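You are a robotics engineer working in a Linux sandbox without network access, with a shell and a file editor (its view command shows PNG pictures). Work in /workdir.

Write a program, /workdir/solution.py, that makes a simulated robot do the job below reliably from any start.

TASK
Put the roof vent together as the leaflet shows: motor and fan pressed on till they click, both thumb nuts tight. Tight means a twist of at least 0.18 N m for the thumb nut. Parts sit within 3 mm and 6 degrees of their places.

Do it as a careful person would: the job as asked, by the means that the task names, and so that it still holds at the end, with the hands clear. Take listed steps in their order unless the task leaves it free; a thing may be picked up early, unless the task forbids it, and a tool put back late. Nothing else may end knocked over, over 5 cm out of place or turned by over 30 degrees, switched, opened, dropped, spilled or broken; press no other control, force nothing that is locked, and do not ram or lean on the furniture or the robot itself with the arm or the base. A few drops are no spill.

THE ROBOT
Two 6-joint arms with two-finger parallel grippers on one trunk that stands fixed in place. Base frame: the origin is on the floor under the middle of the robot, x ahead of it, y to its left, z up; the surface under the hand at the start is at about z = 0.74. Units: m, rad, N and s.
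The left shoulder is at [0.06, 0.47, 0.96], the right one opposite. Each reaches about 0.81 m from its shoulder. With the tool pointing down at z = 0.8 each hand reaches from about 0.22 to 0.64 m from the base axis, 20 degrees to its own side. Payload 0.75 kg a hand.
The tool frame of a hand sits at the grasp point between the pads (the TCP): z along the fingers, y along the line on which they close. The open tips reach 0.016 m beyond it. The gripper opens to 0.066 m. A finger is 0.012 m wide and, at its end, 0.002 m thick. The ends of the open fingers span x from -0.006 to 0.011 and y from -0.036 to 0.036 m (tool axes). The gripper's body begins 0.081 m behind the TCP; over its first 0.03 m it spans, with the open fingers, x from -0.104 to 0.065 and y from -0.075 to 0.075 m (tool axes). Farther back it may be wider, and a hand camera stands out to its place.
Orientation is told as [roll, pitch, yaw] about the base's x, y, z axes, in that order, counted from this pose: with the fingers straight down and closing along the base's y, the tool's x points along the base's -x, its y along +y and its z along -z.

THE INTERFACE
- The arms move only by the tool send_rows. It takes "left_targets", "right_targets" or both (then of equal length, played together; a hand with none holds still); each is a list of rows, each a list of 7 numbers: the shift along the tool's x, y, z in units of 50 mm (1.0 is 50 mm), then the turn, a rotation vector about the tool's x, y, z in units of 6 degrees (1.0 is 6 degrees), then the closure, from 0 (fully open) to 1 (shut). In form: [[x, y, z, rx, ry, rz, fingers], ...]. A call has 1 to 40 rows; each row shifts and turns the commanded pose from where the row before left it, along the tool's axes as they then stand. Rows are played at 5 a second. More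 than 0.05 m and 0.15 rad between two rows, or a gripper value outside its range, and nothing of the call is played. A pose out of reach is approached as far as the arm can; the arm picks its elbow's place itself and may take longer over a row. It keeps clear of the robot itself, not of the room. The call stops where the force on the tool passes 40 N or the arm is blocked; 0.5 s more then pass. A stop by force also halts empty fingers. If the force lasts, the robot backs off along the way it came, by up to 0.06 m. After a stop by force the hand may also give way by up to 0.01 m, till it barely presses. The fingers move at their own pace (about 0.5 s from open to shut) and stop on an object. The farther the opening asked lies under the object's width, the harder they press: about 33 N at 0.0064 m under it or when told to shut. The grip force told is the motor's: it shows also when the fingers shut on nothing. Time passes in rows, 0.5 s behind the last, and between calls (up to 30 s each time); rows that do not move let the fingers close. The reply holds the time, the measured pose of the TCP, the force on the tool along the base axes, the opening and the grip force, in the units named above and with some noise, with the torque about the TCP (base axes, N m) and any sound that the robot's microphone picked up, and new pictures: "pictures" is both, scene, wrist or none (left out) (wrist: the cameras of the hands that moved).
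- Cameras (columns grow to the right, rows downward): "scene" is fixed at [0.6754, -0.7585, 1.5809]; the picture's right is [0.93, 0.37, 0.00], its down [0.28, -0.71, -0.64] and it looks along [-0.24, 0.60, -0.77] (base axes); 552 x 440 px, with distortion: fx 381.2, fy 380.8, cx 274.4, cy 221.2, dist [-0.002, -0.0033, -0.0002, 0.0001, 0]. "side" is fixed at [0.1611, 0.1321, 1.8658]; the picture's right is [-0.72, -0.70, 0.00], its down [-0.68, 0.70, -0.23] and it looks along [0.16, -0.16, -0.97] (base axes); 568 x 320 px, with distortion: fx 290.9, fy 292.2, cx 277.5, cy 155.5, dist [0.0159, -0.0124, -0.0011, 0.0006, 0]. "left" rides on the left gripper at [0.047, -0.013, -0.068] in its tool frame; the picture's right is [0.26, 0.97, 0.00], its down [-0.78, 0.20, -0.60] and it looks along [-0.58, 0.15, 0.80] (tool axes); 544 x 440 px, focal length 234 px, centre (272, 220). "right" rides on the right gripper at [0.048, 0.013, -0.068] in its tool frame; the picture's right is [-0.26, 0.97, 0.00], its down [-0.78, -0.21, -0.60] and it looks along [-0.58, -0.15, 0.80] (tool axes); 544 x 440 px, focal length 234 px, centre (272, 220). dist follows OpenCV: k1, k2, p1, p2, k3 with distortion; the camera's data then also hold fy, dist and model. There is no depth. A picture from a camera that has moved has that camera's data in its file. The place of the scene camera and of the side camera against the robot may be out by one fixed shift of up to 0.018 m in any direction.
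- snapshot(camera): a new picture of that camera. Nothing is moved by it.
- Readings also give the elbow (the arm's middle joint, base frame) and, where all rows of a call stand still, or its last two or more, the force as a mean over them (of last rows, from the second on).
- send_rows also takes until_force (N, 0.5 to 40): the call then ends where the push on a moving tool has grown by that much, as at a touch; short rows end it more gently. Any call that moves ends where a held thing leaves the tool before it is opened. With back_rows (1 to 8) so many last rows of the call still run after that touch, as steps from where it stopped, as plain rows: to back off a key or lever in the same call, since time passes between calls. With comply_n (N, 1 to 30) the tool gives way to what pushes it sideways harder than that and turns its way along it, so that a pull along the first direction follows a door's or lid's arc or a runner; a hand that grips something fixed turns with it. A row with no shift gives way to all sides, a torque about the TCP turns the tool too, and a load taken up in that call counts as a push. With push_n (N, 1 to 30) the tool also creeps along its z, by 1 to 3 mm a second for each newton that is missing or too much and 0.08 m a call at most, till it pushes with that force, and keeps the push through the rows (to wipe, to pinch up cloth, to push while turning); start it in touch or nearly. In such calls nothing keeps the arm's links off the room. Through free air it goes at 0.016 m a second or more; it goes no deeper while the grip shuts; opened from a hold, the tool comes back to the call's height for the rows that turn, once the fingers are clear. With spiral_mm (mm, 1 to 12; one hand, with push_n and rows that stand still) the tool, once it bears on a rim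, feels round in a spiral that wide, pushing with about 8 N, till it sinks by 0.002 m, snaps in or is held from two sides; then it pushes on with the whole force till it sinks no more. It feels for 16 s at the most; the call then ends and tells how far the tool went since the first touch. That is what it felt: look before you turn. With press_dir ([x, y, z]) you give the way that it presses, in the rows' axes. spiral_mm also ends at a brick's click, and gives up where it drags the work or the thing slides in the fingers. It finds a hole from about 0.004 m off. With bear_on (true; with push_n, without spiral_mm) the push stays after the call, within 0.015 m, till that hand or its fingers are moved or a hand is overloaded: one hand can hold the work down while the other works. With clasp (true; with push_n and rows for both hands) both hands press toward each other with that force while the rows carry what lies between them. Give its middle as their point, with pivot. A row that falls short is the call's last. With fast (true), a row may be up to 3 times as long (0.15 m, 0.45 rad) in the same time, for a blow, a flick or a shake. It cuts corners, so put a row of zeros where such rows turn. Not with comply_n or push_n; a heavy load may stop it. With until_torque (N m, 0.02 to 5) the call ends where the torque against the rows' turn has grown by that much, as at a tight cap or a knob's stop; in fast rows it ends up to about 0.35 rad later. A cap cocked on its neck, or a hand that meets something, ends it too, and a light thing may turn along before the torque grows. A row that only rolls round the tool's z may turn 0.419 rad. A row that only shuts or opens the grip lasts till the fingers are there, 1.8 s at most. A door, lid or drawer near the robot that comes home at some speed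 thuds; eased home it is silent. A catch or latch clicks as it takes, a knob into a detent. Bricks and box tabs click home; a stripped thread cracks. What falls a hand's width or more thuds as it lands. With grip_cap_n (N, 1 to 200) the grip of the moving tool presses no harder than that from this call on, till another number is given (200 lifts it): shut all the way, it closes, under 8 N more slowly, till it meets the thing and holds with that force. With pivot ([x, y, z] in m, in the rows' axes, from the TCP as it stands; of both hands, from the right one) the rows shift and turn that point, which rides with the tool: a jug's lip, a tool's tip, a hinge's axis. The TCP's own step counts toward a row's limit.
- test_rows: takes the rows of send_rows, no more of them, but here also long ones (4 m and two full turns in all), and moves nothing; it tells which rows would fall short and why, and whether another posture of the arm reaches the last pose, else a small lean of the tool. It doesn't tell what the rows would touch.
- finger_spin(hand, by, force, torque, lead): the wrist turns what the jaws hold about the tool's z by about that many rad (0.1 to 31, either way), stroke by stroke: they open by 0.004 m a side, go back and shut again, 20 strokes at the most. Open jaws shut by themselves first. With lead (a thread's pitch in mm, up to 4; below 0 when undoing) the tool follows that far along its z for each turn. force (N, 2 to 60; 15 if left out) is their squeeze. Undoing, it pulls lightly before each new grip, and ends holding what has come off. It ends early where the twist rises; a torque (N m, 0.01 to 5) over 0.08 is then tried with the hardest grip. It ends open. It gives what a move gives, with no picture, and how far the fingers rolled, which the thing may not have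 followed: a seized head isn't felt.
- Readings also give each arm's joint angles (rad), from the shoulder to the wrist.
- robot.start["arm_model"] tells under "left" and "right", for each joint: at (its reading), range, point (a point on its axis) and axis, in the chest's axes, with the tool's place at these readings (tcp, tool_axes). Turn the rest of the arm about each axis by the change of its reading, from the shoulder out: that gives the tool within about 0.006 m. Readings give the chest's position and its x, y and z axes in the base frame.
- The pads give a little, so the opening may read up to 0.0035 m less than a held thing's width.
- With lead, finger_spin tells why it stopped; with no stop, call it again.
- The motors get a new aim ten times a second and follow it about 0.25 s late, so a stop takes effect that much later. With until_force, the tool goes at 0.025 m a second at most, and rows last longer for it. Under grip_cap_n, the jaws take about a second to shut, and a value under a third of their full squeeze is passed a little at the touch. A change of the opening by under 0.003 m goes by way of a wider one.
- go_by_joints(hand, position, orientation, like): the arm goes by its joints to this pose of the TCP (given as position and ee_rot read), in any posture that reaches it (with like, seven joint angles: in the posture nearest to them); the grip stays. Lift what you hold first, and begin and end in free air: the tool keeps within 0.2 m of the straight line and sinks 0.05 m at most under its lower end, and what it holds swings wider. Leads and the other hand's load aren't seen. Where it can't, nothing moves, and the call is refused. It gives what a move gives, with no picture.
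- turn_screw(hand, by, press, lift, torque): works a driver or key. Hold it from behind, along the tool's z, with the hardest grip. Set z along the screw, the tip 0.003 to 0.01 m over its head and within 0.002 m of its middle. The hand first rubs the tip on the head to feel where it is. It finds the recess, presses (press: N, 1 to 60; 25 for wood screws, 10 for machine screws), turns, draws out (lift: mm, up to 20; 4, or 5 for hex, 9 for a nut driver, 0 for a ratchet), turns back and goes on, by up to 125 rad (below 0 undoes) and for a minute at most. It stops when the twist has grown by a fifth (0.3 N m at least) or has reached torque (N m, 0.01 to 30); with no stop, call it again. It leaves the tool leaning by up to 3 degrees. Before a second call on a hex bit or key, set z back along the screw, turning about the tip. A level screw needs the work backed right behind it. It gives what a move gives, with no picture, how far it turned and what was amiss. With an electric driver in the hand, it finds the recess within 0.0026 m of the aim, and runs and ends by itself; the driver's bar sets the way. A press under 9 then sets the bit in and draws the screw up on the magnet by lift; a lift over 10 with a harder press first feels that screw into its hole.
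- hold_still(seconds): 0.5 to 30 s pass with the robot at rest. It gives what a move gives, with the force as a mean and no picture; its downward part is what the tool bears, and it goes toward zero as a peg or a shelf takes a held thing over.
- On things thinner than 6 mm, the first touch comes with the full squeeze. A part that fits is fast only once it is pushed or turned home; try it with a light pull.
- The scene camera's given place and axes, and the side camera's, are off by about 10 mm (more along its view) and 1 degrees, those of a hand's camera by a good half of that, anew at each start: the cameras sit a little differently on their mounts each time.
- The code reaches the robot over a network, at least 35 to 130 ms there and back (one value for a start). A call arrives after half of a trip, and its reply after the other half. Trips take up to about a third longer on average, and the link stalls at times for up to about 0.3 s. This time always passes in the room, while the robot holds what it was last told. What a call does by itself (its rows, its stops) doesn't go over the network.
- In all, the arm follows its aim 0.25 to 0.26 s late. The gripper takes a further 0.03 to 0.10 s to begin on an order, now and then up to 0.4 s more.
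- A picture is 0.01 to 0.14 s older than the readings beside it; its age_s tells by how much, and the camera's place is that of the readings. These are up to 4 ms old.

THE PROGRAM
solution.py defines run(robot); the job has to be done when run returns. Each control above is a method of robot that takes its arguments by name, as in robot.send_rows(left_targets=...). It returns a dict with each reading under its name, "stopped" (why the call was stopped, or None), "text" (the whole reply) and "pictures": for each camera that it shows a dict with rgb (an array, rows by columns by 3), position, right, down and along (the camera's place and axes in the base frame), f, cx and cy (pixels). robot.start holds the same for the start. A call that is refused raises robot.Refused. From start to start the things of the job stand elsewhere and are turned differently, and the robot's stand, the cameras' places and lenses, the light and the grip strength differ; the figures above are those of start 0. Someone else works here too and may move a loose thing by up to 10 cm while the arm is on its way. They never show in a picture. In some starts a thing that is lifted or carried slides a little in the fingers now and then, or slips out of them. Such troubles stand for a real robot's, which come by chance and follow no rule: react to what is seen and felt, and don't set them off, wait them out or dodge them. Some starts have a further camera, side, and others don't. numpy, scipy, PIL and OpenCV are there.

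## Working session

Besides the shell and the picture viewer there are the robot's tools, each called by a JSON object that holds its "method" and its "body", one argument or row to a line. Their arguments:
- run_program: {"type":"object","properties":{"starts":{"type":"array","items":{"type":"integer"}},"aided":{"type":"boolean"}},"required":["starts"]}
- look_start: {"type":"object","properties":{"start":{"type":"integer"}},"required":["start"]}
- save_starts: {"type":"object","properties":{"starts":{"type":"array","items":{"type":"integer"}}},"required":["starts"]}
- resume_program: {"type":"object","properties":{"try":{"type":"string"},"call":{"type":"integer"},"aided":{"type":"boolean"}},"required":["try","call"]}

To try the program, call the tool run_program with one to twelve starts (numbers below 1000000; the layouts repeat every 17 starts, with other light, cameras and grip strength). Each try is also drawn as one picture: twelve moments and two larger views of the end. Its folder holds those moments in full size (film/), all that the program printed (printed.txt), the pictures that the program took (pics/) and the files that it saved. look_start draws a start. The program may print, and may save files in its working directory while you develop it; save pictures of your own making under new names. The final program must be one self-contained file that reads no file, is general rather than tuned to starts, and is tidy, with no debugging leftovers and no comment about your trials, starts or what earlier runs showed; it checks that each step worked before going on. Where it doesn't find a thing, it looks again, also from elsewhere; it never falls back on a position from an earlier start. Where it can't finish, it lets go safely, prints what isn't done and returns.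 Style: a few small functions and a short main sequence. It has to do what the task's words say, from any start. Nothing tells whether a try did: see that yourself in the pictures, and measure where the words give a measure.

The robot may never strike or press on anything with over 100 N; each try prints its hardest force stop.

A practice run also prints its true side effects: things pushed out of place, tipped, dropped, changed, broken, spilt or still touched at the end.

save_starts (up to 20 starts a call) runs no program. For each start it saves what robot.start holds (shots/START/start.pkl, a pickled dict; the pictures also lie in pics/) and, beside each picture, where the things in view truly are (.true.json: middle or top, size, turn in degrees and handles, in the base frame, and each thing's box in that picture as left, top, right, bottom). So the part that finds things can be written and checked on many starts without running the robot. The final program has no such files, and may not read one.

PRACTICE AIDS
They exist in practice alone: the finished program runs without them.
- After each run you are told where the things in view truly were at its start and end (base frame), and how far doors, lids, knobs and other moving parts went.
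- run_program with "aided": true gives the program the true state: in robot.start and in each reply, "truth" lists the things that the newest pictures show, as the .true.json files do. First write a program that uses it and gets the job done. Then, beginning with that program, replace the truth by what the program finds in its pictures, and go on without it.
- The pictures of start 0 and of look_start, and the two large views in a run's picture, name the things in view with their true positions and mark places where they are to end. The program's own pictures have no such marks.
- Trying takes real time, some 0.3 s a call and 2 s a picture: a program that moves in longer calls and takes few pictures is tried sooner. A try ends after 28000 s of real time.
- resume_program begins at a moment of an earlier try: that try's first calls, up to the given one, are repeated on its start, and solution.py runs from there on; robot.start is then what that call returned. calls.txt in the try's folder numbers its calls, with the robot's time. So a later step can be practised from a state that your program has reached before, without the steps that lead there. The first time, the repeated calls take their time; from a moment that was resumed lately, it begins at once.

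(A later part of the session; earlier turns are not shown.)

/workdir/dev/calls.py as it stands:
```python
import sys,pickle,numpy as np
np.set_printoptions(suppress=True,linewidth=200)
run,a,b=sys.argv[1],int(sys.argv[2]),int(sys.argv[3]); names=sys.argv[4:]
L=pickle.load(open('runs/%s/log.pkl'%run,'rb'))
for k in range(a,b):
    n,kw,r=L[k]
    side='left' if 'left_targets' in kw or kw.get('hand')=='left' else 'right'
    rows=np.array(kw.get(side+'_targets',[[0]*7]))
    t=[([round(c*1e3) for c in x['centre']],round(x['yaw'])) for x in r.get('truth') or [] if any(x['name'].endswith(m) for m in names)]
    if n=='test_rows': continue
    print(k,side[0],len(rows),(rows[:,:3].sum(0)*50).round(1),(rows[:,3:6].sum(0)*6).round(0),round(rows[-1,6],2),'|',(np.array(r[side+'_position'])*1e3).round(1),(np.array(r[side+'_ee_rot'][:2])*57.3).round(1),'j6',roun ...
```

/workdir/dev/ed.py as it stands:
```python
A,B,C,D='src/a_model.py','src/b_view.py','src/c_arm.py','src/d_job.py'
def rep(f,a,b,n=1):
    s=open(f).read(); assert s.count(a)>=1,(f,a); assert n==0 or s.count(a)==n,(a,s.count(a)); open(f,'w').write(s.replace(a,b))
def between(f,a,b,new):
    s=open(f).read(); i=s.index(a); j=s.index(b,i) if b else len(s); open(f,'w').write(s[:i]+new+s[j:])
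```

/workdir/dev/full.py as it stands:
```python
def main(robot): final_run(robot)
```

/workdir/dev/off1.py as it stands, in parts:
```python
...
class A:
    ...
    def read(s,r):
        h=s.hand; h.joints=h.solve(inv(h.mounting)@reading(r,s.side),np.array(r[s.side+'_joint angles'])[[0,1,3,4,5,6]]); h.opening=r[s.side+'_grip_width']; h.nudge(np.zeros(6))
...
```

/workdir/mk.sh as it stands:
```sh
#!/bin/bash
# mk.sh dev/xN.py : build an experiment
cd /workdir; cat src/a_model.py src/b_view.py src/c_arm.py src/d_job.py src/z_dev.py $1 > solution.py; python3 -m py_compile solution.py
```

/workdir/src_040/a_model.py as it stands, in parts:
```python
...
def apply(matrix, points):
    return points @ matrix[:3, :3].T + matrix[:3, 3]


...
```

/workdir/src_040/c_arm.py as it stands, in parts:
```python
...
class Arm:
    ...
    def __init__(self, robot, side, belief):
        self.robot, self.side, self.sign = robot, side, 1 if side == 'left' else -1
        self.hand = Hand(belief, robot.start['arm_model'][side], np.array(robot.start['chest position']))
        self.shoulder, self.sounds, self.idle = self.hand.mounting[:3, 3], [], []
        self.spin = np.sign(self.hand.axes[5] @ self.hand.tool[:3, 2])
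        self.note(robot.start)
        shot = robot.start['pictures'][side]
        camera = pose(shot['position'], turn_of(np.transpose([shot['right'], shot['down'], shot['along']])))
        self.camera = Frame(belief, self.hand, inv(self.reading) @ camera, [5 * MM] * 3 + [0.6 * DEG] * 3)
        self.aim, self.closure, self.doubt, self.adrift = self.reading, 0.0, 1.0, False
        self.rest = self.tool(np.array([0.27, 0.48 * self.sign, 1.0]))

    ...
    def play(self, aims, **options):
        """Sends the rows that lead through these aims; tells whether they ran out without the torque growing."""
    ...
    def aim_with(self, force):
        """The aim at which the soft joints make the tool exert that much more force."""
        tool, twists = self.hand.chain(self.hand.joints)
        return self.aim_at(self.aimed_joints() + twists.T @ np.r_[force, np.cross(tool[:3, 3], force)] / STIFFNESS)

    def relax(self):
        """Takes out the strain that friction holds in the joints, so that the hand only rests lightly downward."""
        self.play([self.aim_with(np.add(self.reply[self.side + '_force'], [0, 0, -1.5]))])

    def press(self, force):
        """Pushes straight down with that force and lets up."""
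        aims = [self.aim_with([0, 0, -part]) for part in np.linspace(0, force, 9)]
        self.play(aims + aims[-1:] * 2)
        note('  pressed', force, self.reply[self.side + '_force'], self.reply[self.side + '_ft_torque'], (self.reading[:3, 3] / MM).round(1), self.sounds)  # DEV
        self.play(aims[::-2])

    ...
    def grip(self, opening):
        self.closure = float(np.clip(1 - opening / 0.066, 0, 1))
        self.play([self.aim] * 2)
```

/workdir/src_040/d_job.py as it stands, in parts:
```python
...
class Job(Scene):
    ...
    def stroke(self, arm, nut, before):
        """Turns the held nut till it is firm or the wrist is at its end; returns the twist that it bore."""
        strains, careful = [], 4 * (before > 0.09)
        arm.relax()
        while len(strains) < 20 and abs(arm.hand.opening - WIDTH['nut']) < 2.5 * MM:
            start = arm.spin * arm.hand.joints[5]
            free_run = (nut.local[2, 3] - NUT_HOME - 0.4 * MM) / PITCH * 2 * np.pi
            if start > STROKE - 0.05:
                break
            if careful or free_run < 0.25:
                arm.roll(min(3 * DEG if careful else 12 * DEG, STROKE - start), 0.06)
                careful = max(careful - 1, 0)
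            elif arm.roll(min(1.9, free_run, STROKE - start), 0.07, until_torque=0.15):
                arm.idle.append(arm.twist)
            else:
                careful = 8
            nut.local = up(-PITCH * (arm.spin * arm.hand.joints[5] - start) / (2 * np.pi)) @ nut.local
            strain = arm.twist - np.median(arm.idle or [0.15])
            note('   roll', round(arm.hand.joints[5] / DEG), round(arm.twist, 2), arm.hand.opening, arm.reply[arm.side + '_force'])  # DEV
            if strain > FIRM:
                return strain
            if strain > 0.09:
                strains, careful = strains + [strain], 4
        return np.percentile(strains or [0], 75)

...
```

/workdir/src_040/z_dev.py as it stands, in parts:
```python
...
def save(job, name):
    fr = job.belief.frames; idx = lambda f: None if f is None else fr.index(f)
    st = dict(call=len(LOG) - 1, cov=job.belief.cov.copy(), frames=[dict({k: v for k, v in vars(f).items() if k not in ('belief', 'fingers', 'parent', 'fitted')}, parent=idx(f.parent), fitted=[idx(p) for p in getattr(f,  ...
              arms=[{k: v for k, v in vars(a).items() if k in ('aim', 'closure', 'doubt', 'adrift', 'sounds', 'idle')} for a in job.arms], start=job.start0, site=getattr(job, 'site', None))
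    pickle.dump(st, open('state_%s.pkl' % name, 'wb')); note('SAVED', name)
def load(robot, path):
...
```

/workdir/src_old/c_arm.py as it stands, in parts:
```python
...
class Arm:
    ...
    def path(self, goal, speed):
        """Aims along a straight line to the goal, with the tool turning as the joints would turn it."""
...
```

View /workdir/view/a.jpg

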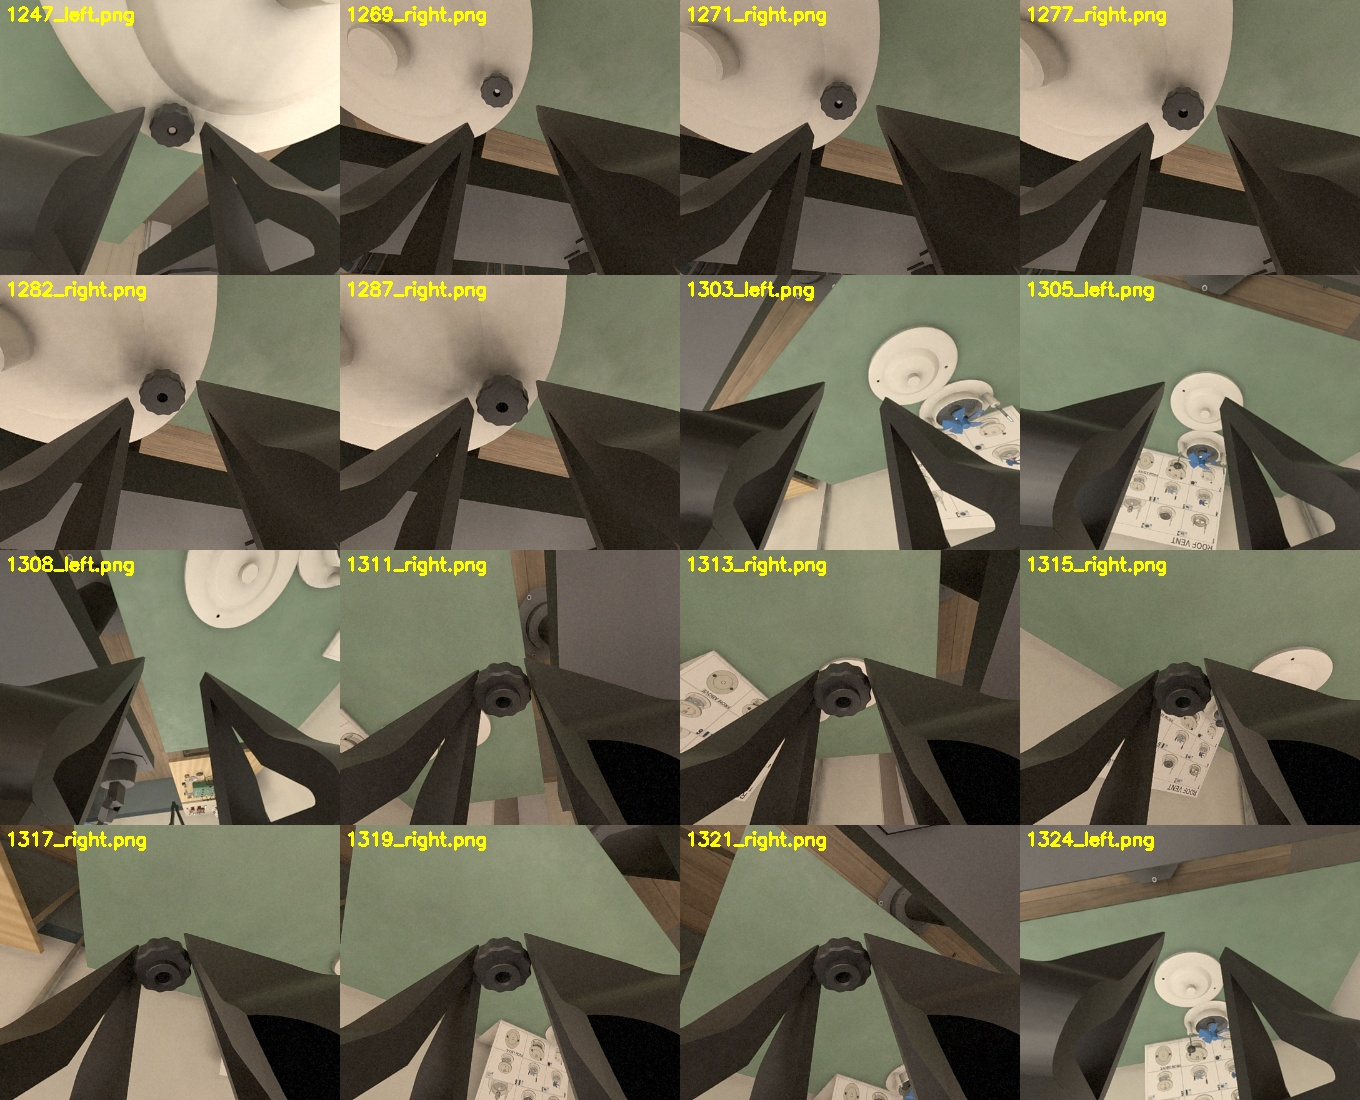

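```bash
cd /workdir; cat > solution.py <<'E'
import numpy as np
from scipy.spatial.transform import Rotation as R
PAD=np.array([3,0,11])*1e-3
def show(tag,r):
    T=[(t['name'][-6:],[round(c*1e3,1) for c in t['centre']],round(t['yaw']),t['tilt']) for t in r.get('truth') or [] if t['name'].endswith(('nut','base','dome'))]
    print(tag,np.round(np.array(r['right_position'])*1e3,1),np.round(np.array(r['right_ee_rot'])*57.3,1),r['right_force'],r['right_ft_torque'],r['right_grip_width'],r.get('heard'),r['stopped'],str(T).replace(',',''))
def row(a):
    m=R.from_rotvec([0,0,a]); return list((PAD-m.apply(PAD))/0.05)+[0,0,a/np.radians(6),1.0]
def run(robot):
    show('start',robot.start)
    print(robot.start.get('truth'))
    r=robot.send_rows(right_targets=[row(1.9/28)]*28,until_torque=0.15,pictures='both'); show('a',r)
    for k in range(9):
        r=robot.send_rows(right_targets=[row(1.9/28)]*3,until_torque=0.15,pictures='both'); show('b%d'%k,r)
        if r['stopped']: break
E
grep -l "force stops [1-9]" -r runs/*/printed.txt 2>/dev/null | head
```

```text
(no output)
```

{"method": "resume_program", "body": {
  "try": "040_start221",
  "call": 1224,
  "aided": true
}}

```text
start 221: the program ran to its end; ended at 1434 s after 8 calls; force stops 1, the hardest at 72 N; side effects: rv nut1 is still touched; picture: runs/041_start221/film.png
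truly, at the start (base frame, m): vent base middle [0.505, 0.007, 0.794], turned -100.0 degrees; fly screen middle [0.498, 0.261, 0.749], turned 87.0 degrees; vent dome middle [0.492, -0.404, 0.765], turned -122.0 degrees; spacer middle [0.354, -0.146, 0.76], turned -21.0 degrees; spacer middle [0.302, -0.414, 0.76], turned -37.0 degrees; fan motor middle [0.372, 0.171, 0.76], turned -45.0 degrees; fan middle [0.343, 0.301, 0.753], turned 92.0 degrees; thumb nut middle [0.313, 0.023, 0.747], turned -31.0 degrees; thumb nut middle [0.299, -0.16, 0.747], turned 30.0 degrees
truly, at the end (base frame, m): vent base middle [0.679, 0.198, 0.825], turned -5.0 degrees; fly screen middle [0.693, 0.198, 0.816], turned 136.0 degrees; vent dome middle [0.679, 0.142, 0.767], turned 1.0 degrees; spacer middle [0.604, 0.185, 0.801], turned -170.0 degrees; spacer middle [0.774, 0.049, 0.765], turned 69.0 degrees; fan motor middle [0.67, 0.169, 0.817], turned -120.0 degrees; fan middle [0.657, 0.167, 0.798], turned -176.0 degrees; thumb nut middle [0.601, 0.159, 0.787], turned -22.0 degrees; thumb nut middle [0.363, -0.067, 0.886], turned -178.0 degrees
.348, 0.021, 0.81], 'size': [0.104, 0.106, 0.026], 'yaw': 67.0, 'tilt': 0, 'foot_top_z': [0.797, 0.824]}, {'name': 'thumb nut', 'centre': [0.352, 0.101, 0.842], 'size': [0.027, 0.027, 0.015], 'yaw': -1.0, 'tilt': 0, 'foot_top_z': [0.835, 0.85]}, {'name': 'thumb nut', 'centre': [0.342, -0.062, 0.848], 'size': [0.027, 0.027, 0.015], 'yaw': 110.0, 'tilt': 0, 'foot_top_z': [0.841, 0.856]}]
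a [340.4 -54.7 867.8] [ -1.4  -0.9 104.3] [-1.1, -3.6, 2.1] [-0.04, 0.05, 0.02] 0.0267 None None [('t base' [347.0 20.0 794.0] -94 0) ('t dome' [347.0 20.0 845.0] -93 0) ('mb nut' [352.0 101.0 842.0] -1 0) ('mb nut' [342.0 -61.0 855.0] 1 0)]
b0 [341.2 -54.5 867.5] [-1.4 -1.3 92.9] [-0.3, -2.0, 3.0] [-0.15, 0.03, 0.04] 0.0267 None None [('t base' [347.0 20.0 794.0] -94 0) ('t dome' [347.0 20.0 845.0] -93 0) ('mb nut' [352.0 101.0 842.0] -1 0) ('mb nut' [343.0 -62.0 855.0] -10 1)]
b1 [341.  -54.9 868. ] [-0.8 -1.4 80.7] [-1.7, -3.6, -0.1] [-0.03, 0.04, 0.04] 0.0267 None None [('t base' [347.0 20.0 794.0] -94 0) ('t dome' [347.0 20.0 845.0] -93 0) ('mb nut' [352.0 101.0 842.0] -1 0) ('mb nut' [342.0 -62.0 856.0] -22 0)]
b2 [342.1 -54.4 868.1] [-0.8 -1.8 69.2] [-0.9, -1.1, 0.7] [-0.03, 0.05, 0.02] 0.0267 None None [('t base' [347.0 20.0 794.0] -94 0) ('t dome' [347.0 20.0 845.0] -93 0) ('mb nut' [352.0 101.0 842.0] -1 0) ('mb nut' [342.0 -61.0 856.0] -34 1)]
b3 [342.3 -55.5 867.7] [-0.3 -1.7 57.6] [-3.2, -3.6, -0.2] [0.05, -0.04, 0.04] 0.0267 None None [('t base' [347.0 20.0 794.0] -94 0) ('t dome' [347.0 20.0 845.0] -93 0) ('mb nut' [352.0 101.0 842.0] -1 0) ('mb nut' [341.0 -61.0 855.0] -46 0)]
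b4 [343.5 -55.4 867.9] [-0.1 -1.8 45.7] [-1.1, -2.2, 1.2] [-0.05, 0.04, 0.03] 0.0267 None None [('t base' [347.0 20.0 794.0] -94 0) ('t dome' [347.0 20.0 845.0] -93 0) ('mb nut' [352.0 101.0 842.0] -1 0) ('mb nut' [342.0 -61.0 855.0] -57 1)]
b5 [344.1 -56.1 868.1] [ 0.3 -1.7 34.1] [-1.6, -2.3, 1.2] [-0.05, 0.04, 0.03] 0.0267 None None [('t base' [347.0 19.0 794.0] -94 0) ('t dome' [347.0 20.0 845.0] -93 0) ('mb nut' [352.0 101.0 842.0] -1 0) ('mb nut' [342.0 -61.0 856.0] -69 1)]
b6 [361.9 -60.8 888.4] [ 0.6 -4.2 25.9] [0.5, -0.3, -1.7] [0.01, 0.05, 0.0] 0.0211 pop, thud, thud stopped in row 3 (right hand): the force on the tool passed its limit at 72 N (the readings are from after the stop); the commanded pose is now the measured one [('t base' [675.0 194.0 825.0] -1 104) ('t dome' [683.0 139.0 767.0] 5 166) ('mb nut' [603.0 149.0 784.0] -20 102) ('mb nut' [363.0 -66.0 886.0] -178 79)]
```

```bash
cd /workdir; head -c 600 runs/041_start221/printed.txt; echo; ls runs/041_start221/pics; python3 dev/calls.py 2>&1 | tail -1; ls runs | grep -v "^03[89]\|^04" | tr '\n' ' ' | cut -c1-1500
```

```text
start [338.1 -61.4 860.9] [-1.000e-01  8.000e-01 -1.469e+02] [-2.3, -2.5, -4.5] [0.15, -0.01, 0.03] 0.0267 None None [('t base' [347.0 20.0 795.0] -94 0) ('t dome' [347.0 20.0 845.0] -93 0) ('mb nut' [352.0 101.0 842.0] -1 0) ('mb nut' [342.0 -62.0 848.0] 110 0)]
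[{'name': 'vent base', 'centre': [0.347, 0.02, 0.795], 'size': [0.198, 0.198, 0.109], 'yaw': -94.0, 'tilt': 0, 'foot_top_z': [0.74, 0.849]}, {'name': 'fly screen', 'centre': [0.348, 0.019, 0.758], 'size': [0.114, 0.114, 0.018], 'yaw': 56.0, 'tilt': 0, 'foot_top_z': [0.749, 0.767]}, {'name': 'vent dome', 'centre': [0.347, 0.02, 0.845],
1291_right.json
1291_right.png
1291_scene.json
1291_scene.png
1292_right.json
1292_right.png
1292_scene.json
1292_scene.png
1293_right.json
1293_right.png
1293_scene.json
1293_scene.png
1294_right.json
1294_right.png
1294_scene.json
1294_scene.png
1295_right.json
1295_right.png
1295_scene.json
1295_scene.png
1296_right.json
1296_right.png
1296_scene.json
1296_scene.png
1297_right.json
1297_right.png
1297_scene.json
1297_scene.png
1298_right.json
1298_right.png
1298_scene.json
1298_scene.png
IndexError: list index out of range
002_start10 003_start12 004_start12 005_start12 006_start12 007_start2 007_start7 007_start9 008_start0 008_start11 008_start14 008_start2 008_start3 008_start5 008_start6 008_start8 009_start5 010_start5 011_start5 011_start9 012_start5 013_start2 014_start2 014_start5 015_start2 016_start2 017_start2 018_start2 019_start2 020_start2 021_start2 022_start2 023_start2 024_start2 025_start2 026_start2 027_start2 028_start0 028_start14 028_start3 028_start5 029_start14 030_start14 030_start7 031_start0 031_start14 031_start3 031_start7 031_start8 032_start0 033_start103 033_start104 033_start109 033_start113 033_start114 033_start115 034_start103 035_start119 035_start122 035_start123 035_start124 035_start125 035_start127 035_start128 035_start129 035_start133 035_start134 035_start135 036_start204 036_start205 036_start206 036_start207 036_start208 036_start209 036_start210 036_start211 036_start212 036_start213 036_start214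 036_start215 037_start0 037_start1 037_start10 037_start11 037_start2 037_start3 037_start4 037_start5 037_start6 037_start7 037_start8 037_start9 
```

```bash
cd /workdir; cat > dev/strokes.py <<'E'
import sys,glob,pickle,re,numpy as np
np.set_printoptions(suppress=True,linewidth=200)
rows=[]
for pre in sys.argv[1:]:
  for f in sorted(glob.glob('runs/%s*/notes.txt'%pre)):
    run=f.split('/')[1]; lines=open(f).read().split('\n')
    ks=[int(l.split()[0][1:]) for l in lines if '   roll' in l]
    if not ks: continue
    L=pickle.load(open('runs/%s/log.pkl'%run,'rb'))
    firsts=[k for k in ks if k-1 not in ks]; prev=None
    for k in firsts:
        side='left' if 'left_targets' in L[k][1] else 'right'
        e=k
        while e+1 in ks: e+=1
        z=[L[j][2][side+'_position'][2]*1e3 for j in range(k-3,e+1)]; fz=[L[j][2][side+'_force'][2] for j in range(k-3,e+1)]
        first=side!=prev; prev=side
        rows.append((first,fz[0],fz[1],fz[2],fz[3],z[1]-z[0],z[2]-z[1],z[3]-z[2],max(z[3:])-z[1]))
        if first or rows[-1][-1]>1.5: print(run,k,side,'FIRST' if first else '',np.round(fz[:6],1),np.round(np.array(z[:7])-z[0],1))
r=np.array(rows,float); np.save('/tmp/strokes.npy',r); print(len(r)); print(np.percentile(r[:,1:],[0,5,50,95,100],axis=0).round(1))
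E
python3 dev/strokes.py 031 032 033 034 035
```

```text
031_start0 885 left FIRST [1.  1.5 8.2 3.2 1.2 2. ] [ 0.  -0.2 -2.1 -1.9 -2.2 -2.3 -2.8]
031_start0 1202 right FIRST [1.5 1.5 6.5 3.5 1.5 0.3] [ 0.  -0.4 -1.1 -1.1 -1.2 -1.3 -1.5]
031_start14 1094 left FIRST [0.9 1.6 3.2 5.4 1.7 0.4] [ 0.  -0.2 -1.8 -0.1  0.4  0.4  0.9]
031_start14 1218 right FIRST [0.7 2.5 0.5 3.5 3.2 2.3] [ 0.  -0.1 -0.8 -1.  -1.2 -1.2 -1.1]
031_start3 1218 left FIRST [0.9 1.7 3.9 3.3 3.5 2.9] [ 0.  -0.2 -0.6 -0.4 -0.7 -0.9 -1. ]
031_start3 1542 right FIRST [2.  1.5 3.3 2.9 1.5 0.8] [ 0.  -0.2 -0.5 -0.6 -0.8 -1.  -1.1]
031_start8 1845 left FIRST [1.2 0.4 2.9 1.2 2.2 0. ] [ 0.  -0.2 -1.2 -1.2 -1.4 -1.4 -1.6]
031_start8 2164 right FIRST [0.7 1.6 4.  4.2 2.5 4.3] [ 0.  -0.2 -2.1 -2.3 -2.3 -2.1 -2.7]
033_start103 1035 left FIRST [2.  1.8 3.1 1.9 4.8 6.5] [ 0.  -0.4 -1.  -1.6 -2.1 -2.3]
033_start103 1044 left  [-1.2 -1.2 -0.2 -0.3 -0.4  0.4] [ 0.   0.3  0.2  2.   1.3 -1. ]
033_start103 1054 left  [ 0.4 -1.7  0.4  0.3 -3.2 -1.3] [ 0.  -2.  -1.9 -0.9  1.1 -2.2]
033_start103 1064 left  [ 0.  -1.1 -0.3 -3.7 -2.9 -1.3] [ 0.  -2.6 -2.6  0.5  0.5 -2.6]
033_start103 1075 left  [-2.4 -1.4 -0.1 -4.6 -2.4 -1.1] [0.  1.3 1.6 4.7 5.3 2.3]
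033_start103 1085 left  [-0.3 -0.8 -0.4 -5.6 -2.4 -4.3] [ 0.  -0.9 -0.3  1.7  1.2 -1.4]
033_start103 1102 left  [-2.5 -1.  -0.4 -5.9 -2.6 -3.7] [0.  2.7 3.9 7.3 8.6 8.4 8.5]
033_start103 1232 right FIRST [1.3 1.8 7.1 3.6 5.6 6.2] [ 0.  -0.3 -0.5 -0.7 -1.1 -1.4]
033_start103 1254 right  [ 0.   0.4 -0.2 -3.8 -2.7 -2.7] [ 0.   0.1  0.2  2.6 -0.2 -0.6]
033_start103 1263 right  [-0.1 -1.2  0.3 -3.4 -2.5 -2.7] [0.  1.2 1.2 6.8 2.6 0.5]
033_start103 1272 right  [-1.  -0.6  0.  -3.8 -3.7 -4.5] [ 0.   0.1  0.2  6.8  3.8 -0.4]
033_start103 1281 right  [-0.7  0.2  1.3 -4.2 -3.2  0.7] [ 0.  -0.8 -0.9  1.9 -1.5 -1.6]
033_start103 1290 right  [-1.2 -0.7  0.2 -2.8 -4.6 -5.3] [ 0.  -0.5 -0.7  3.7  4.1  4.3  3.7]
033_start104 1090 right FIRST [1.4 1.7 2.1 4.8 3.3 5.7] [ 0.  -0.5 -0.8 -1.3 -1.3 -2.1]
033_start104 1100 right  [-1.8 -1.1 -0.3  0.  -0.5  1.1] [ 0.   0.2  0.1  1.5  1.8 -0.7]
033_start104 1110 right  [-1.2 -0.8  0.7 -3.7 -4.1 -1.8] [ 0.   0.1  0.3  3.3  3.1 -0.6]
033_start104 1135 right  [-1.1 -1.3  0.  -2.8 -3.9 -1.8] [ 0.   0.3  0.4  3.1  2.8 -0.8]
033_start104 1144 right  [-1.5  0.4  0.2 -0.5 -1.4  1.8] [ 0.   0.   0.6  2.1  2.5 -0.8]
033_start104 1188 right  [ 0.2 -0.1  0.6  0.3  0.2 -0.5] [ 0.  -0.2  0.1  0.  -0.2  0.2  0.1]
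033_start104 1281 left FIRST [1.3 1.  6.8 0.4 8.  2.5] [ 0.  -0.2 -1.4 -1.7 -2.2 -2.4]
033_start109 930 right FIRST [-0.4  0.2  0.1 -0.9 -0.2  2.2] [ 0.   0.2  0.4  0.5  0.1 -0.3]
033_start109 939 right  [-1.5 -1.3  0.1 -3.3  0.1 -3.9] [ 0.   0.   0.3  3.5  3.2 -1.1]
033_start109 955 right  [-1.6 -2.1  0.5 -3.8 -5.3 -4.3] [0.  0.9 1.4 5.5 6.1 1.8]
033_start109 986 right  [-1.8 -0.9 -0.5 -3.6 -5.8 -0.7] [0.  3.2 3.6 7.7 8.  4.3]
033_start109 1010 right  [ 0.1 -1.3 -0.2  0.  -3.4 -2.1] [ 0.  -2.8 -2.9 -0.9 -0.6 -0.1 -0.3]
033_start109 1084 left FIRST [ 0.3 -0.4  2.5 -1.1  4.5  1.1] [ 0.  -0.1 -0.1 -0.2 -0.7 -1. ]
033_start109 1093 left  [-1.2 -1.7 -0.1 -4.3 -2.  -2.6] [ 0.   0.3  0.3  3.1  0.9 -0.3]
033_start109 1103 left  [-0.3 -0.8 -1.  -5.3 -3.4 -3.4] [0.  3.1 3.  6.7 7.  2.8]
033_start109 1116 left  [-1.  -1.3 -0.3 -4.7 -4.5 -3.1] [0.  1.3 1.3 5.7 5.2 1. ]
033_start109 1131 left  [-1.1 -0.8  0.2 -4.7 -3.3 -0.6] [0.  3.1 3.2 6.5 4.3 2.5]
033_start109 1147 left  [-1.6 -0.7 -0.6  0.9 -0.1 -1. ] [0.  3.2 3.3 4.1 5.  2.8]
033_start109 1164 left  [-2.8 -1.6 -0.1 -6.  -4.8 -5.4] [0.  2.6 3.1 7.1 7.5 7.7 7.7]
033_start109 1193 left  [-1.4 -1.3 -0.9  0.3 -0.7  0.1] [0.  2.7 2.8 2.8 2.7 2.8 3.1]
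033_start113 1542 right FIRST [1.9 2.1 2.5 4.9 8.1 7.3] [ 0.  -0.2 -0.9 -1.4 -1.6 -1.8]
033_start113 1552 right  [-1.5 -1.8 -0.4  0.8 -1.8 -0.3] [0.  0.4 0.8 2.  4.3 0.5]
033_start113 1668 left FIRST [ 1.   1.2  1.9 -0.1  6.3  6.1] [ 0.  -0.8 -1.2 -1.6 -2.  -2.3]
033_start114 1684 left FIRST [1.1 1.1 7.2 0.7 6.8 0.9] [ 0.  -1.2 -1.3 -1.8 -2.1 -2.6]
033_start114 1701 left  [-1.6 -1.2 -0.4 -4.9 -4.1 -4. ] [0.  1.7 1.7 7.6 5.7 1.8]
033_start114 1719 left  [-1.5 -3.8 -1.6 -4.1 -2.2 -4.7] [ 0.   1.6  2.9 10.4  6.5  2.5]
033_start114 1755 left  [-0.4  0.2 -0.2 -4.8 -4.1 -2.6] [ 0.  -0.2 -0.2  4.1  4.  -0.3]
033_start114 1838 right FIRST [1.5 0.9 3.9 3.2 7.3 4.8] [ 0.  -0.7 -0.9 -1.3 -2.1 -2.4]
033_start114 1847 right  [-1.3 -0.6 -0.1  0.2 -1.9 -1.7] [ 0.   0.   0.2  1.9  3.3 -0.5]
033_start114 1856 right  [-0.2 -0.6 -0.5 -3.2 -1.3  0.7] [ 0.  -0.2 -0.2  1.9  1.9 -1.4]
033_start114 1865 right  [-1.4 -0.8  1.2 -2.9  2.2  3.5] [ 0.  -1.1 -1.6  0.7  1.6  1.4]
033_start114 1931 right  [-0.7 -1.5 -0.1  0.6  0.7  0.2] [0.  0.7 0.8 0.9 1.3 2.1 2.1]
033_start115 1211 right FIRST [2.4 1.7 3.4 0.4 7.2 6.9] [ 0.  -0.2 -0.5 -0.7 -1.  -1.2]
033_start115 1249 right  [-2.4 -1.5 -0.2 -3.8 -2.6 -2.2] [0.  4.7 4.8 9.2 9.9 5.1]
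033_start115 1289 right  [ 0.3 -2.7 -0.1 -3.3 -4.4 -4.4] [0.  2.3 2.8 7.4 7.6 7.7 7.7]
033_start115 1354 left FIRST [1.1 1.5 2.7 0.6 8.3 4.3] [ 0.  -0.5 -0.8 -1.3 -1.9 -2.1]
033_start115 1370 left  [-0.6 -1.2  0.5 -5.9 -3.7 -0.5] [0.  0.8 0.9 3.2 3.2 0.7]
033_start115 1388 left  [-2.1 -2.   1.3 -2.9 -4.6 -1.5] [0.  3.5 3.6 8.6 7.8 3.4]
033_start115 1406 left  [-1.9 -1.3  0.5 -4.5 -3.4 -3.2] [0.  2.1 3.1 8.3 8.9 3.9]
034_start103 25 left FIRST [ 1.9  5.   4.9 -0.8  5.5  4.5] [ 0.  -0.2 -0.1 -0.5 -0.8 -1.2]
034_start103 272 right FIRST [-0.1  2.4  4.5  1.3  3.8  6. ] [ 0.  -0.1 -0.2 -0.5 -0.8 -1.2]
034_start103 389 right  [ 1.   7.8 -2.9 -4.  -3.6 -1.1] [ 0.  -0.8 -0.8  1.1  0.9 -1.8]
035_start119 937 left FIRST [ 1.3  7.3 -1.3 -4.  -0.6  2. ] [ 0.  -0.4 -0.4 -0.7 -0.7 -1.5]
035_start119 1198 right FIRST [-0.4  0.  -0.1  1.4  6.7  7. ] [ 0.   0.3  0.3 -0.2 -0.6 -0.8]
035_start122 881 right FIRST [ 0.7  3.1  3.  -0.6  6.5  5.1] [ 0.  -0.3 -0.3 -0.5 -0.8 -1.3]
035_start122 1125 left FIRST [ 0.7  7.2 -3.  -4.1 -3.1  2.2] [ 0.  -0.3 -0.2  1.3  0.5 -1. ]
035_start123 1096 right FIRST [ 1.3  4.2 -1.9 -1.2 -1.   5.1] [ 0.  -0.1  0.  -0.3 -0.7 -1.3]
035_start123 1224 right  [ 1.   4.8  2.2 -2.5 -2.1 -0.9] [ 0.  -0.7 -0.7  0.9 -0.1 -1.3]
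035_start123 1332 left FIRST [ 0.9  5.7 -1.7 -4.1  3.8  2.5] [ 0.  -0.5 -0.5 -0.1 -0.7 -1. ]
035_start124 1080 left FIRST [1.5 1.9 5.5 2.1 7.  8.6] [ 0.  -0.2 -0.3 -0.7 -1.3 -1.6]
035_start124 1330 right FIRST [1.1 1.8 6.5 4.6 5.6 5. ] [ 0.  -0.4 -0.4 -0.9 -1.5 -1.9]
035_start125 883 left FIRST [ 0.7  6.3 -0.7 -3.8 -2.3  1.5] [ 0.  -0.7 -0.7 -0.2 -0.5 -1.5]
035_start125 1139 right FIRST [1.3 4.5 4.1 2.9 3.1 4.5] [ 0.  -0.2 -0.2 -0.4 -0.8 -1.1]
035_start125 1166 right  [ 1.3  7.9 -3.6 -3.2 -1.1 -0.7] [ 0.  -0.4 -0.4  1.3  0.3 -1.2]
035_start125 1298 right  [ 1.   6.  -1.  -1.2 -1.1 -1.4] [0.  0.1 0.1 2.2 2.3 2.2 1.9]
035_start127 1240 left FIRST [1.2 2.3 2.8 1.6 5.6 8. ] [ 0.  -0.2 -0.2 -0.4 -1.  -1.4]
035_start127 1477 right FIRST [ 1.5  5.  -1.1 -3.7 -2.2  0.7] [ 0.  -0.2 -0.2 -0.2 -0.6 -1. ]
035_start128 895 right FIRST [1.  1.3 6.2 5.  7.2 9. ] [ 0.  -0.4 -0.4 -0.7 -1.2 -1.2]
035_start128 1151 left FIRST [ 1.1  5.1 -2.  -2.6  2.6  0.8] [ 0.  -0.3 -0.3 -0.4 -1.  -1.4]
035_start128 1313 left  [ 2.4  8.3 -2.8 -2.2 -5.  -3.6] [ 0.  -0.5 -0.3  1.5  1.4  1.8  2.4]
035_start129 980 right FIRST [1.6 1.3 3.2 2.6 7.4 6.2] [ 0.  -1.  -1.  -1.4 -1.6 -2.2]
035_start129 1036 right  [ 1.3  3.8 -2.  -4.5 -2.2 -1.1] [ 0.  -0.9 -0.8  1.5 -0.1 -1.4]
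035_start129 1219 left FIRST [ 1.2  6.4 -0.1 -2.9  1.6  2.8] [ 0.  -0.2 -0.2  0.4 -0.7 -1. ]
035_start133 1041 right FIRST [ 0.7  4.3  0.3 -1.7  4.   0.7] [ 0.  -0.1 -0.1 -0.6 -0.9 -1.1]
035_start133 1303 left FIRST [1.3 3.6 0.2 1.5 3.6 1.6] [ 0.  -0.2 -0.2 -0.6 -0.9 -1.3]
035_start134 816 left FIRST [ 0.7  0.3  3.9 -0.4  6.8  5.3] [ 0.   0.   0.  -0.2 -0.7 -0.9]
035_start134 1050 right FIRST [ 0.7  4.4  0.1 -1.2  1.5  3.4] [ 0.  -0.3 -0.2 -0.6 -0.9 -1. ]
035_start134 1099 right  [ 0.1  7.3  2.6 -3.9  1.1  1.8] [ 0.  -0.3 -0.2  1.9 -0.9 -0.9]
035_start134 1198 right  [ 0.2  4.5 -2.9 -3.3 -4.1 -2.2] [ 0.  -0.1  0.   1.7  1.7  1.3  1.1]
035_start135 993 left FIRST [0.5 3.8 2.7 3.3 3.9 3.5] [ 0.  -0.5 -0.5 -0.9 -1.3 -1.8]
035_start135 1254 right FIRST [1.3 1.7 2.5 1.5 6.9 4.1] [ 0.  -0.2 -0.2 -0.3 -0.9 -1.1]
359
[[-2.8 -3.8 -3.6 -6.  -3.6 -2.  -0.7 -2.5]
 [-1.3 -1.3 -1.6 -4.2 -1.1 -0.7 -0.5 -0.8]
 [ 1.1  1.9  1.7  0.3 -0.2  0.  -0.1 -0.2]
 [ 2.2  7.2  6.7  4.1  0.9  0.2  3.1  3.9]
 [11.4  8.4  8.2  5.6  4.7  1.3  7.5  8.8]]
```

```bash
cd /workdir; cat > /tmp/gain.py <<'E'
import sys,glob,pickle,re,numpy as np
np.set_printoptions(suppress=True,linewidth=200)
R=[]
for f in sorted(glob.glob('runs/035*/notes.txt')):
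    run=f.split('/')[1]; lines=open(f).read().split('\n')
    ks=[int(l.split()[0][1:]) for l in lines if '   roll' in l]
    if not ks: continue
    L=pickle.load(open('runs/%s/log.pkl'%run,'rb'))
    for k in [k for k in ks if k-1 not in ks]:
        side='left' if 'left_targets' in L[k][1] else 'right'
        R.append([L[j][2][side+'_force'] for j in (k-3,k-2,k-1,k)]+[(np.array(L[k][2][side+'_position'])-L[k-1][2][side+'_position'])*1e3])
R=np.array(R); ask=-(R[:,1]+[0,0,-1.5]); got=R[:,2]-R[:,1]
print(len(R))
for i,n in enumerate(('open','gripped','relaxed','rolled')): print(n,R[:,i].mean(0).round(1),R[:,i].std(0).round(1))
A=np.c_[ask,np.ones(len(R))]; c=np.linalg.lstsq(A,got,rcond=None)[0]; print(c.round(2),(got-A@c).std(0).round(2))
o=np.argsort(R[:,1,2]); print(np.c_[R[o,0,2],R[o,1,2],R[o,2,2],R[o,3,2],R[o,4,2]][::6].round(1))
E
python3 /tmp/gain.py
```

```text
177
open [0.  0.  1.2] [0.9 1.3 0.7]
gripped [-0.2 -0.1  4. ] [1.3 1.5 2.1]
relaxed [-0.2  0.2  1.5] [1.1 1.4 2.4]
rolled [-1.2 -0.1 -0.2] [1.6 2.3 2.5]
[[ 1.01 -0.03  0.64]
 [ 0.01  1.02 -0.07]
 [ 0.04  0.04  1.38]
 [-0.09  0.28  0.86]] [1.14 1.42 1.88]
[[ 0.2 -0.5  3.6  4.1 -0.6]
 [-0.4  0.2  7.4  2.8 -0.3]
 [ 1.   0.8  4.6  3.8 -0.1]
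 [ 1.7  1.3  3.   4.3 -0.5]
 [ 1.3  1.7  2.5  1.5 -0.1]
 [ 1.3  2.   2.5  0.2 -0.5]
 [ 1.2  2.3  2.8  1.6 -0.2]
 [ 1.8  2.4  3.6  3.8 -0.7]
 [ 1.1  2.6  3.7  3.2 -0.1]
 [ 1.1  2.9  0.5  2.2 -0.2]
 [ 2.4  3.1  1.1  0.8  0. ]
 [ 0.8  3.2  3.3  0.8 -0.2]
 [ 1.8  3.3  1.8  1.5 -0.5]
 [ 2.2  3.5  4.3  0.7 -0.5]
 [ 2.3  3.6 -1.3 -0.1 -0.3]
 [ 1.3  3.8 -2.  -4.5  2.3]
 [ 1.   4.1 -1.9  0.6  0. ]
 [ 0.7  4.3  0.3 -1.7 -0.5]
 [ 1.5  4.5  4.3 -2.2 -0.2]
 [ 1.1  4.7 -0.4  0.1  0. ]
 [ 1.3  4.9  3.  -3.2  0.2]
 [ 1.6  5.1 -1.  -2.4 -0.7]
 [ 1.2  5.4 -1.3 -2.1 -0.3]
 [ 2.4  5.8  1.5 -0.8  0. ]
 [ 1.5  6.1 -0.4 -3.8  0.6]
 [ 1.1  6.3 -1.1 -2.   0.2]
 [ 0.   6.7 -1.  -2.   0.1]
 [ 1.3  7.3 -1.3 -4.  -0.3]
 [ 1.7  7.6  0.9 -3.9  0.6]
 [ 2.4  8.3 -2.8 -2.2  1.8]]
```

```bash
cd /workdir; cat > solution.py <<'E'
import numpy as np
def show(tag,r):
    print(tag,np.round(np.array(r['right_position'])*1e3,1),r['right_force'],[v for k,v in r.items() if 'mean' in k and 'right' in k],r['right_grip_width'])
def run(robot):
    show('start',robot.start)
    c=1-39/66
    for k in range(2):
        r=robot.send_rows(right_targets=[[0]*6+[c]]*3); show('open',r)
    r=robot.send_rows(right_targets=[[0]*6+[1]]*2); show('grip',r); print([k for k in r if 'mean' in k])
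    for n in (1,1,1,1,2,2,2,4,4,4,8,8):
        r=robot.send_rows(right_targets=[[0]*6+[1]]*n); show('still%d'%n,r)
    for k in range(4):
        r=robot.send_rows(right_targets=[[0,0,0.04,0,0,0,1]]+[[0]*6+[1]]*4); show('down2',r)
E
```

```text
(no output)
```

{"method": "resume_program", "body": {
  "try": "040_start221",
  "call": 1222,
  "aided": true
}}

```text
start 221: the program ran to its end; ended at 1441 s after 19 calls; force stops 0; side effects: rv nut1 is still touched; picture: runs/042_start221/film.png
truly, at the start (base frame, m): vent base middle [0.505, 0.007, 0.794], turned -100.0 degrees; fly screen middle [0.498, 0.261, 0.749], turned 87.0 degrees; vent dome middle [0.492, -0.404, 0.765], turned -122.0 degrees; spacer middle [0.354, -0.146, 0.76], turned -21.0 degrees; spacer middle [0.302, -0.414, 0.76], turned -37.0 degrees; fan motor middle [0.372, 0.171, 0.76], turned -45.0 degrees; fan middle [0.343, 0.301, 0.753], turned 92.0 degrees; thumb nut middle [0.313, 0.023, 0.747], turned -31.0 degrees; thumb nut middle [0.299, -0.16, 0.747], turned 30.0 degrees
truly, at the end (base frame, m): vent base middle [0.347, 0.02, 0.794], turned -94.0 degrees; fly screen middle [0.348, 0.019, 0.758], turned 56.0 degrees; vent dome middle [0.347, 0.02, 0.845], turned -93.0 degrees; spacer middle [0.352, 0.101, 0.81], turned 8.0 degrees; spacer middle [0.342, -0.063, 0.81], turned 20.0 degrees; fan motor middle [0.347, 0.02, 0.788], turned 17.0 degrees; fan middle [0.348, 0.021, 0.81], turned 67.0 degrees; thumb nut middle [0.352, 0.101, 0.842], turned -1.0 degrees; thumb nut middle [0.342, -0.062, 0.848], turned 110.0 degrees
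start [338.  -61.2 861.8] [0.9, 0.3, 1.8] [[0.33, 0.37, 1.25]] 0.0393
open [337.9 -61.3 861.5] [0.4, 0.5, 0.4] [[0.22, 0.31, 1.28]] 0.0393
open [337.7 -61.5 860.7] [0.7, 1.0, 0.9] [[0.86, 0.52, 1.34]] 0.0393
grip [337.9 -61.5 860.4] [1.1, 0.4, 5.6] [[0.64, 0.57, 4.65]] 0.0267
['left_mean force', 'right_mean force']
still1 [337.9 -61.5 860.4] [0.2, 0.5, 5.1] [[0.56, 0.53, 5.73]] 0.0267
still1 [337.9 -61.5 860.4] [-0.1, 0.3, 5.1] [[1.0, 0.24, 5.4]] 0.0267
still1 [337.9 -61.5 860.4] [1.3, 1.0, 5.2] [[0.57, 0.43, 5.82]] 0.0267
still1 [337.9 -61.5 860.4] [0.3, 0.5, 5.6] [[0.52, 0.32, 5.36]] 0.0267
still2 [337.9 -61.5 860.4] [0.6, 0.2, 5.7] [[0.52, 0.17, 5.5]] 0.0267
still2 [337.9 -61.5 860.4] [0.0, 0.0, 6.1] [[0.47, -0.07, 5.49]] 0.0267
still2 [337.9 -61.5 860.4] [0.2, 0.5, 5.9] [[0.64, 0.09, 5.23]] 0.0267
still4 [337.9 -61.5 860.4] [-0.6, 0.3, 4.4] [[0.5, 0.22, 4.95]] 0.0267
still4 [337.9 -61.5 860.4] [0.4, -0.3, 3.8] [[0.62, 0.32, 5.1]] 0.0267
still4 [337.9 -61.5 860.4] [0.7, -0.6, 5.8] [[0.54, -0.05, 4.91]] 0.0267
still8 [337.9 -61.5 860.4] [0.0, 0.3, 5.6] [[0.57, -0.04, 4.83]] 0.0267
still8 [337.9 -61.5 860.4] [0.8, -0.2, 4.4] [[0.57, 0.22, 4.62]] 0.0267
down2 [337.9 -61.4 860.4] [1.2, 1.5, 6.9] [[1.18, 0.5, 7.22]] 0.0267
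down2 [338.  -61.4 860.4] [0.8, 0.4, 10.1] [[0.46, 0.15, 10.11]] 0.0267
down2 [338.  -61.4 860.3] [-0.2, -0.6, 11.5] [[-0.15, -1.01, 12.23]] 0.0267
down2 [338.  -61.3 860.3] [-1.5, -3.0, 15.6] [[-1.41, -2.42, 14.67]] 0.0267
```

```bash
cd /workdir; cat > /tmp/gain.py <<'E'
import sys,glob,pickle,re,numpy as np
np.set_printoptions(suppress=True,linewidth=200)
R=[]
for f in sorted(glob.glob('runs/03[1-5]*/notes.txt')):
    run=f.split('/')[1]; lines=open(f).read().split('\n')
    ks=[int(l.split()[0][1:]) for l in lines if '   roll' in l]
    if not ks: continue
    L=pickle.load(open('runs/%s/log.pkl'%run,'rb'))
    for k in [k for k in ks if k-1 not in ks]:
        side='left' if 'left_targets' in L[k][1] else 'right'
        F=lambda j:np.array(L[j][2].get(side+'_mean force',L[j][2][side+'_force']))
        rel=len(L[k-1][1][side+'_targets'])==1
        g=k-1-rel
        ask=-(np.array(L[g][2][side+'_force'])+[0,0,-1.5])*rel
        n=[j for j in range(k,k+3) if j in ks]
        if len(n)<3 or len(L[k][1][side+'_targets'])<20: continue
        R.append([F(g-1),F(g),ask,np.mean([F(j) for j in n],0),(np.array(L[n[-1]][2][side+'_position'])-L[g][2][side+'_position'])*1e3,[rel,side=='left',0]])
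R=np.array(R); print(len(R),R[:,5,0].sum())
for ax in range(3):
  for use in ((0,1,2),(0,2),(1,2)):
    A=np.c_[R[:,use,ax],np.ones(len(R))]; c=np.linalg.lstsq(A,R[:,3,ax],rcond=None)[0]; print('xyz'[ax],use,c.round(2),'res',(R[:,3,ax]-A@c).std().round(2),'of',R[:,3,ax].std().round(2))
for rel in (0,1):
    m=R[:,5,0]==rel; print(rel,'open',np.percentile(R[m,0],[0,5,50,95,100],axis=0).round(1).T.tolist(),'rolled',np.percentile(R[m,3],[0,5,50,95,100],axis=0).round(1).T.tolist())
E
python3 /tmp/gain.py
```

```text
252 168.0
x (0, 1, 2) [-0.08  0.16  0.17 -0.69] res 1.07 of 1.08
x (0, 2) [ 0.03  0.09 -0.68] res 1.08 of 1.08
x (1, 2) [ 0.08  0.14 -0.7 ] res 1.07 of 1.08
y (0, 1, 2) [-0.27  0.11  0.04 -0.16] res 1.58 of 1.63
y (0, 2) [-0.2  -0.02 -0.17] res 1.58 of 1.63
y (1, 2) [-0.18 -0.09 -0.17] res 1.6 of 1.63
z (0, 1, 2) [2.05 0.42 1.3  0.9 ] res 1.67 of 2.88
z (0, 2) [2.38 1.05 1.26] res 1.7 of 2.88
z (1, 2) [1.63 1.74 0.2 ] res 2.15 of 2.88
0 open [[-3.3, -0.6, 1.7, 5.3, 6.9], [-6.2, -5.4, -0.2, 5.0, 8.5], [-3.8, -2.0, -0.4, 1.4, 3.5]] rolled [[-6.1, -3.2, -0.6, 0.9, 3.4], [-6.1, -3.1, -0.2, 2.4, 4.4], [-5.4, -4.1, 0.2, 4.8, 6.8]]
1 open [[-3.4, -1.7, 0.3, 1.0, 2.5], [-3.8, -1.5, -0.1, 1.5, 4.8], [-0.7, 0.2, 1.4, 1.7, 2.1]] rolled [[-2.8, -1.9, -0.7, 1.1, 2.3], [-3.5, -2.8, -0.0, 2.4, 3.5], [-3.6, -2.7, 2.2, 5.5, 7.1]]
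```

```bash
cd /workdir; python3 - <<'E'
import sys; sys.path.insert(0,'dev')
from ed import *
between(C,"    def relax(self):","    def press(self, force):",'''    def bear(self):
        """Makes the hand rest lightly on what it has just gripped, from the push that friction showed before."""
        self.play([self.aim_with([0, 0, 2.4 * min(self.hanging - 1.4, 0)])])

''')
rep(C,"""        self.closure = float(np.clip(1 - opening / 0.066, 0, 1))
""","""        self.closure, self.hanging = float(np.clip(1 - opening / 0.066, 0, 1)), self.push
""")
rep(C,"self.aim, self.closure, self.doubt, self.adrift = self.reading, 0.0, 1.0, False","self.aim, self.closure, self.hanging, self.doubt, self.adrift = self.reading, 0.0, 0.0, 1.0, False")
rep(D,"arm.relax()","arm.bear()")
E
./mk.sh dev/full.py
```

```text
(no output)
```

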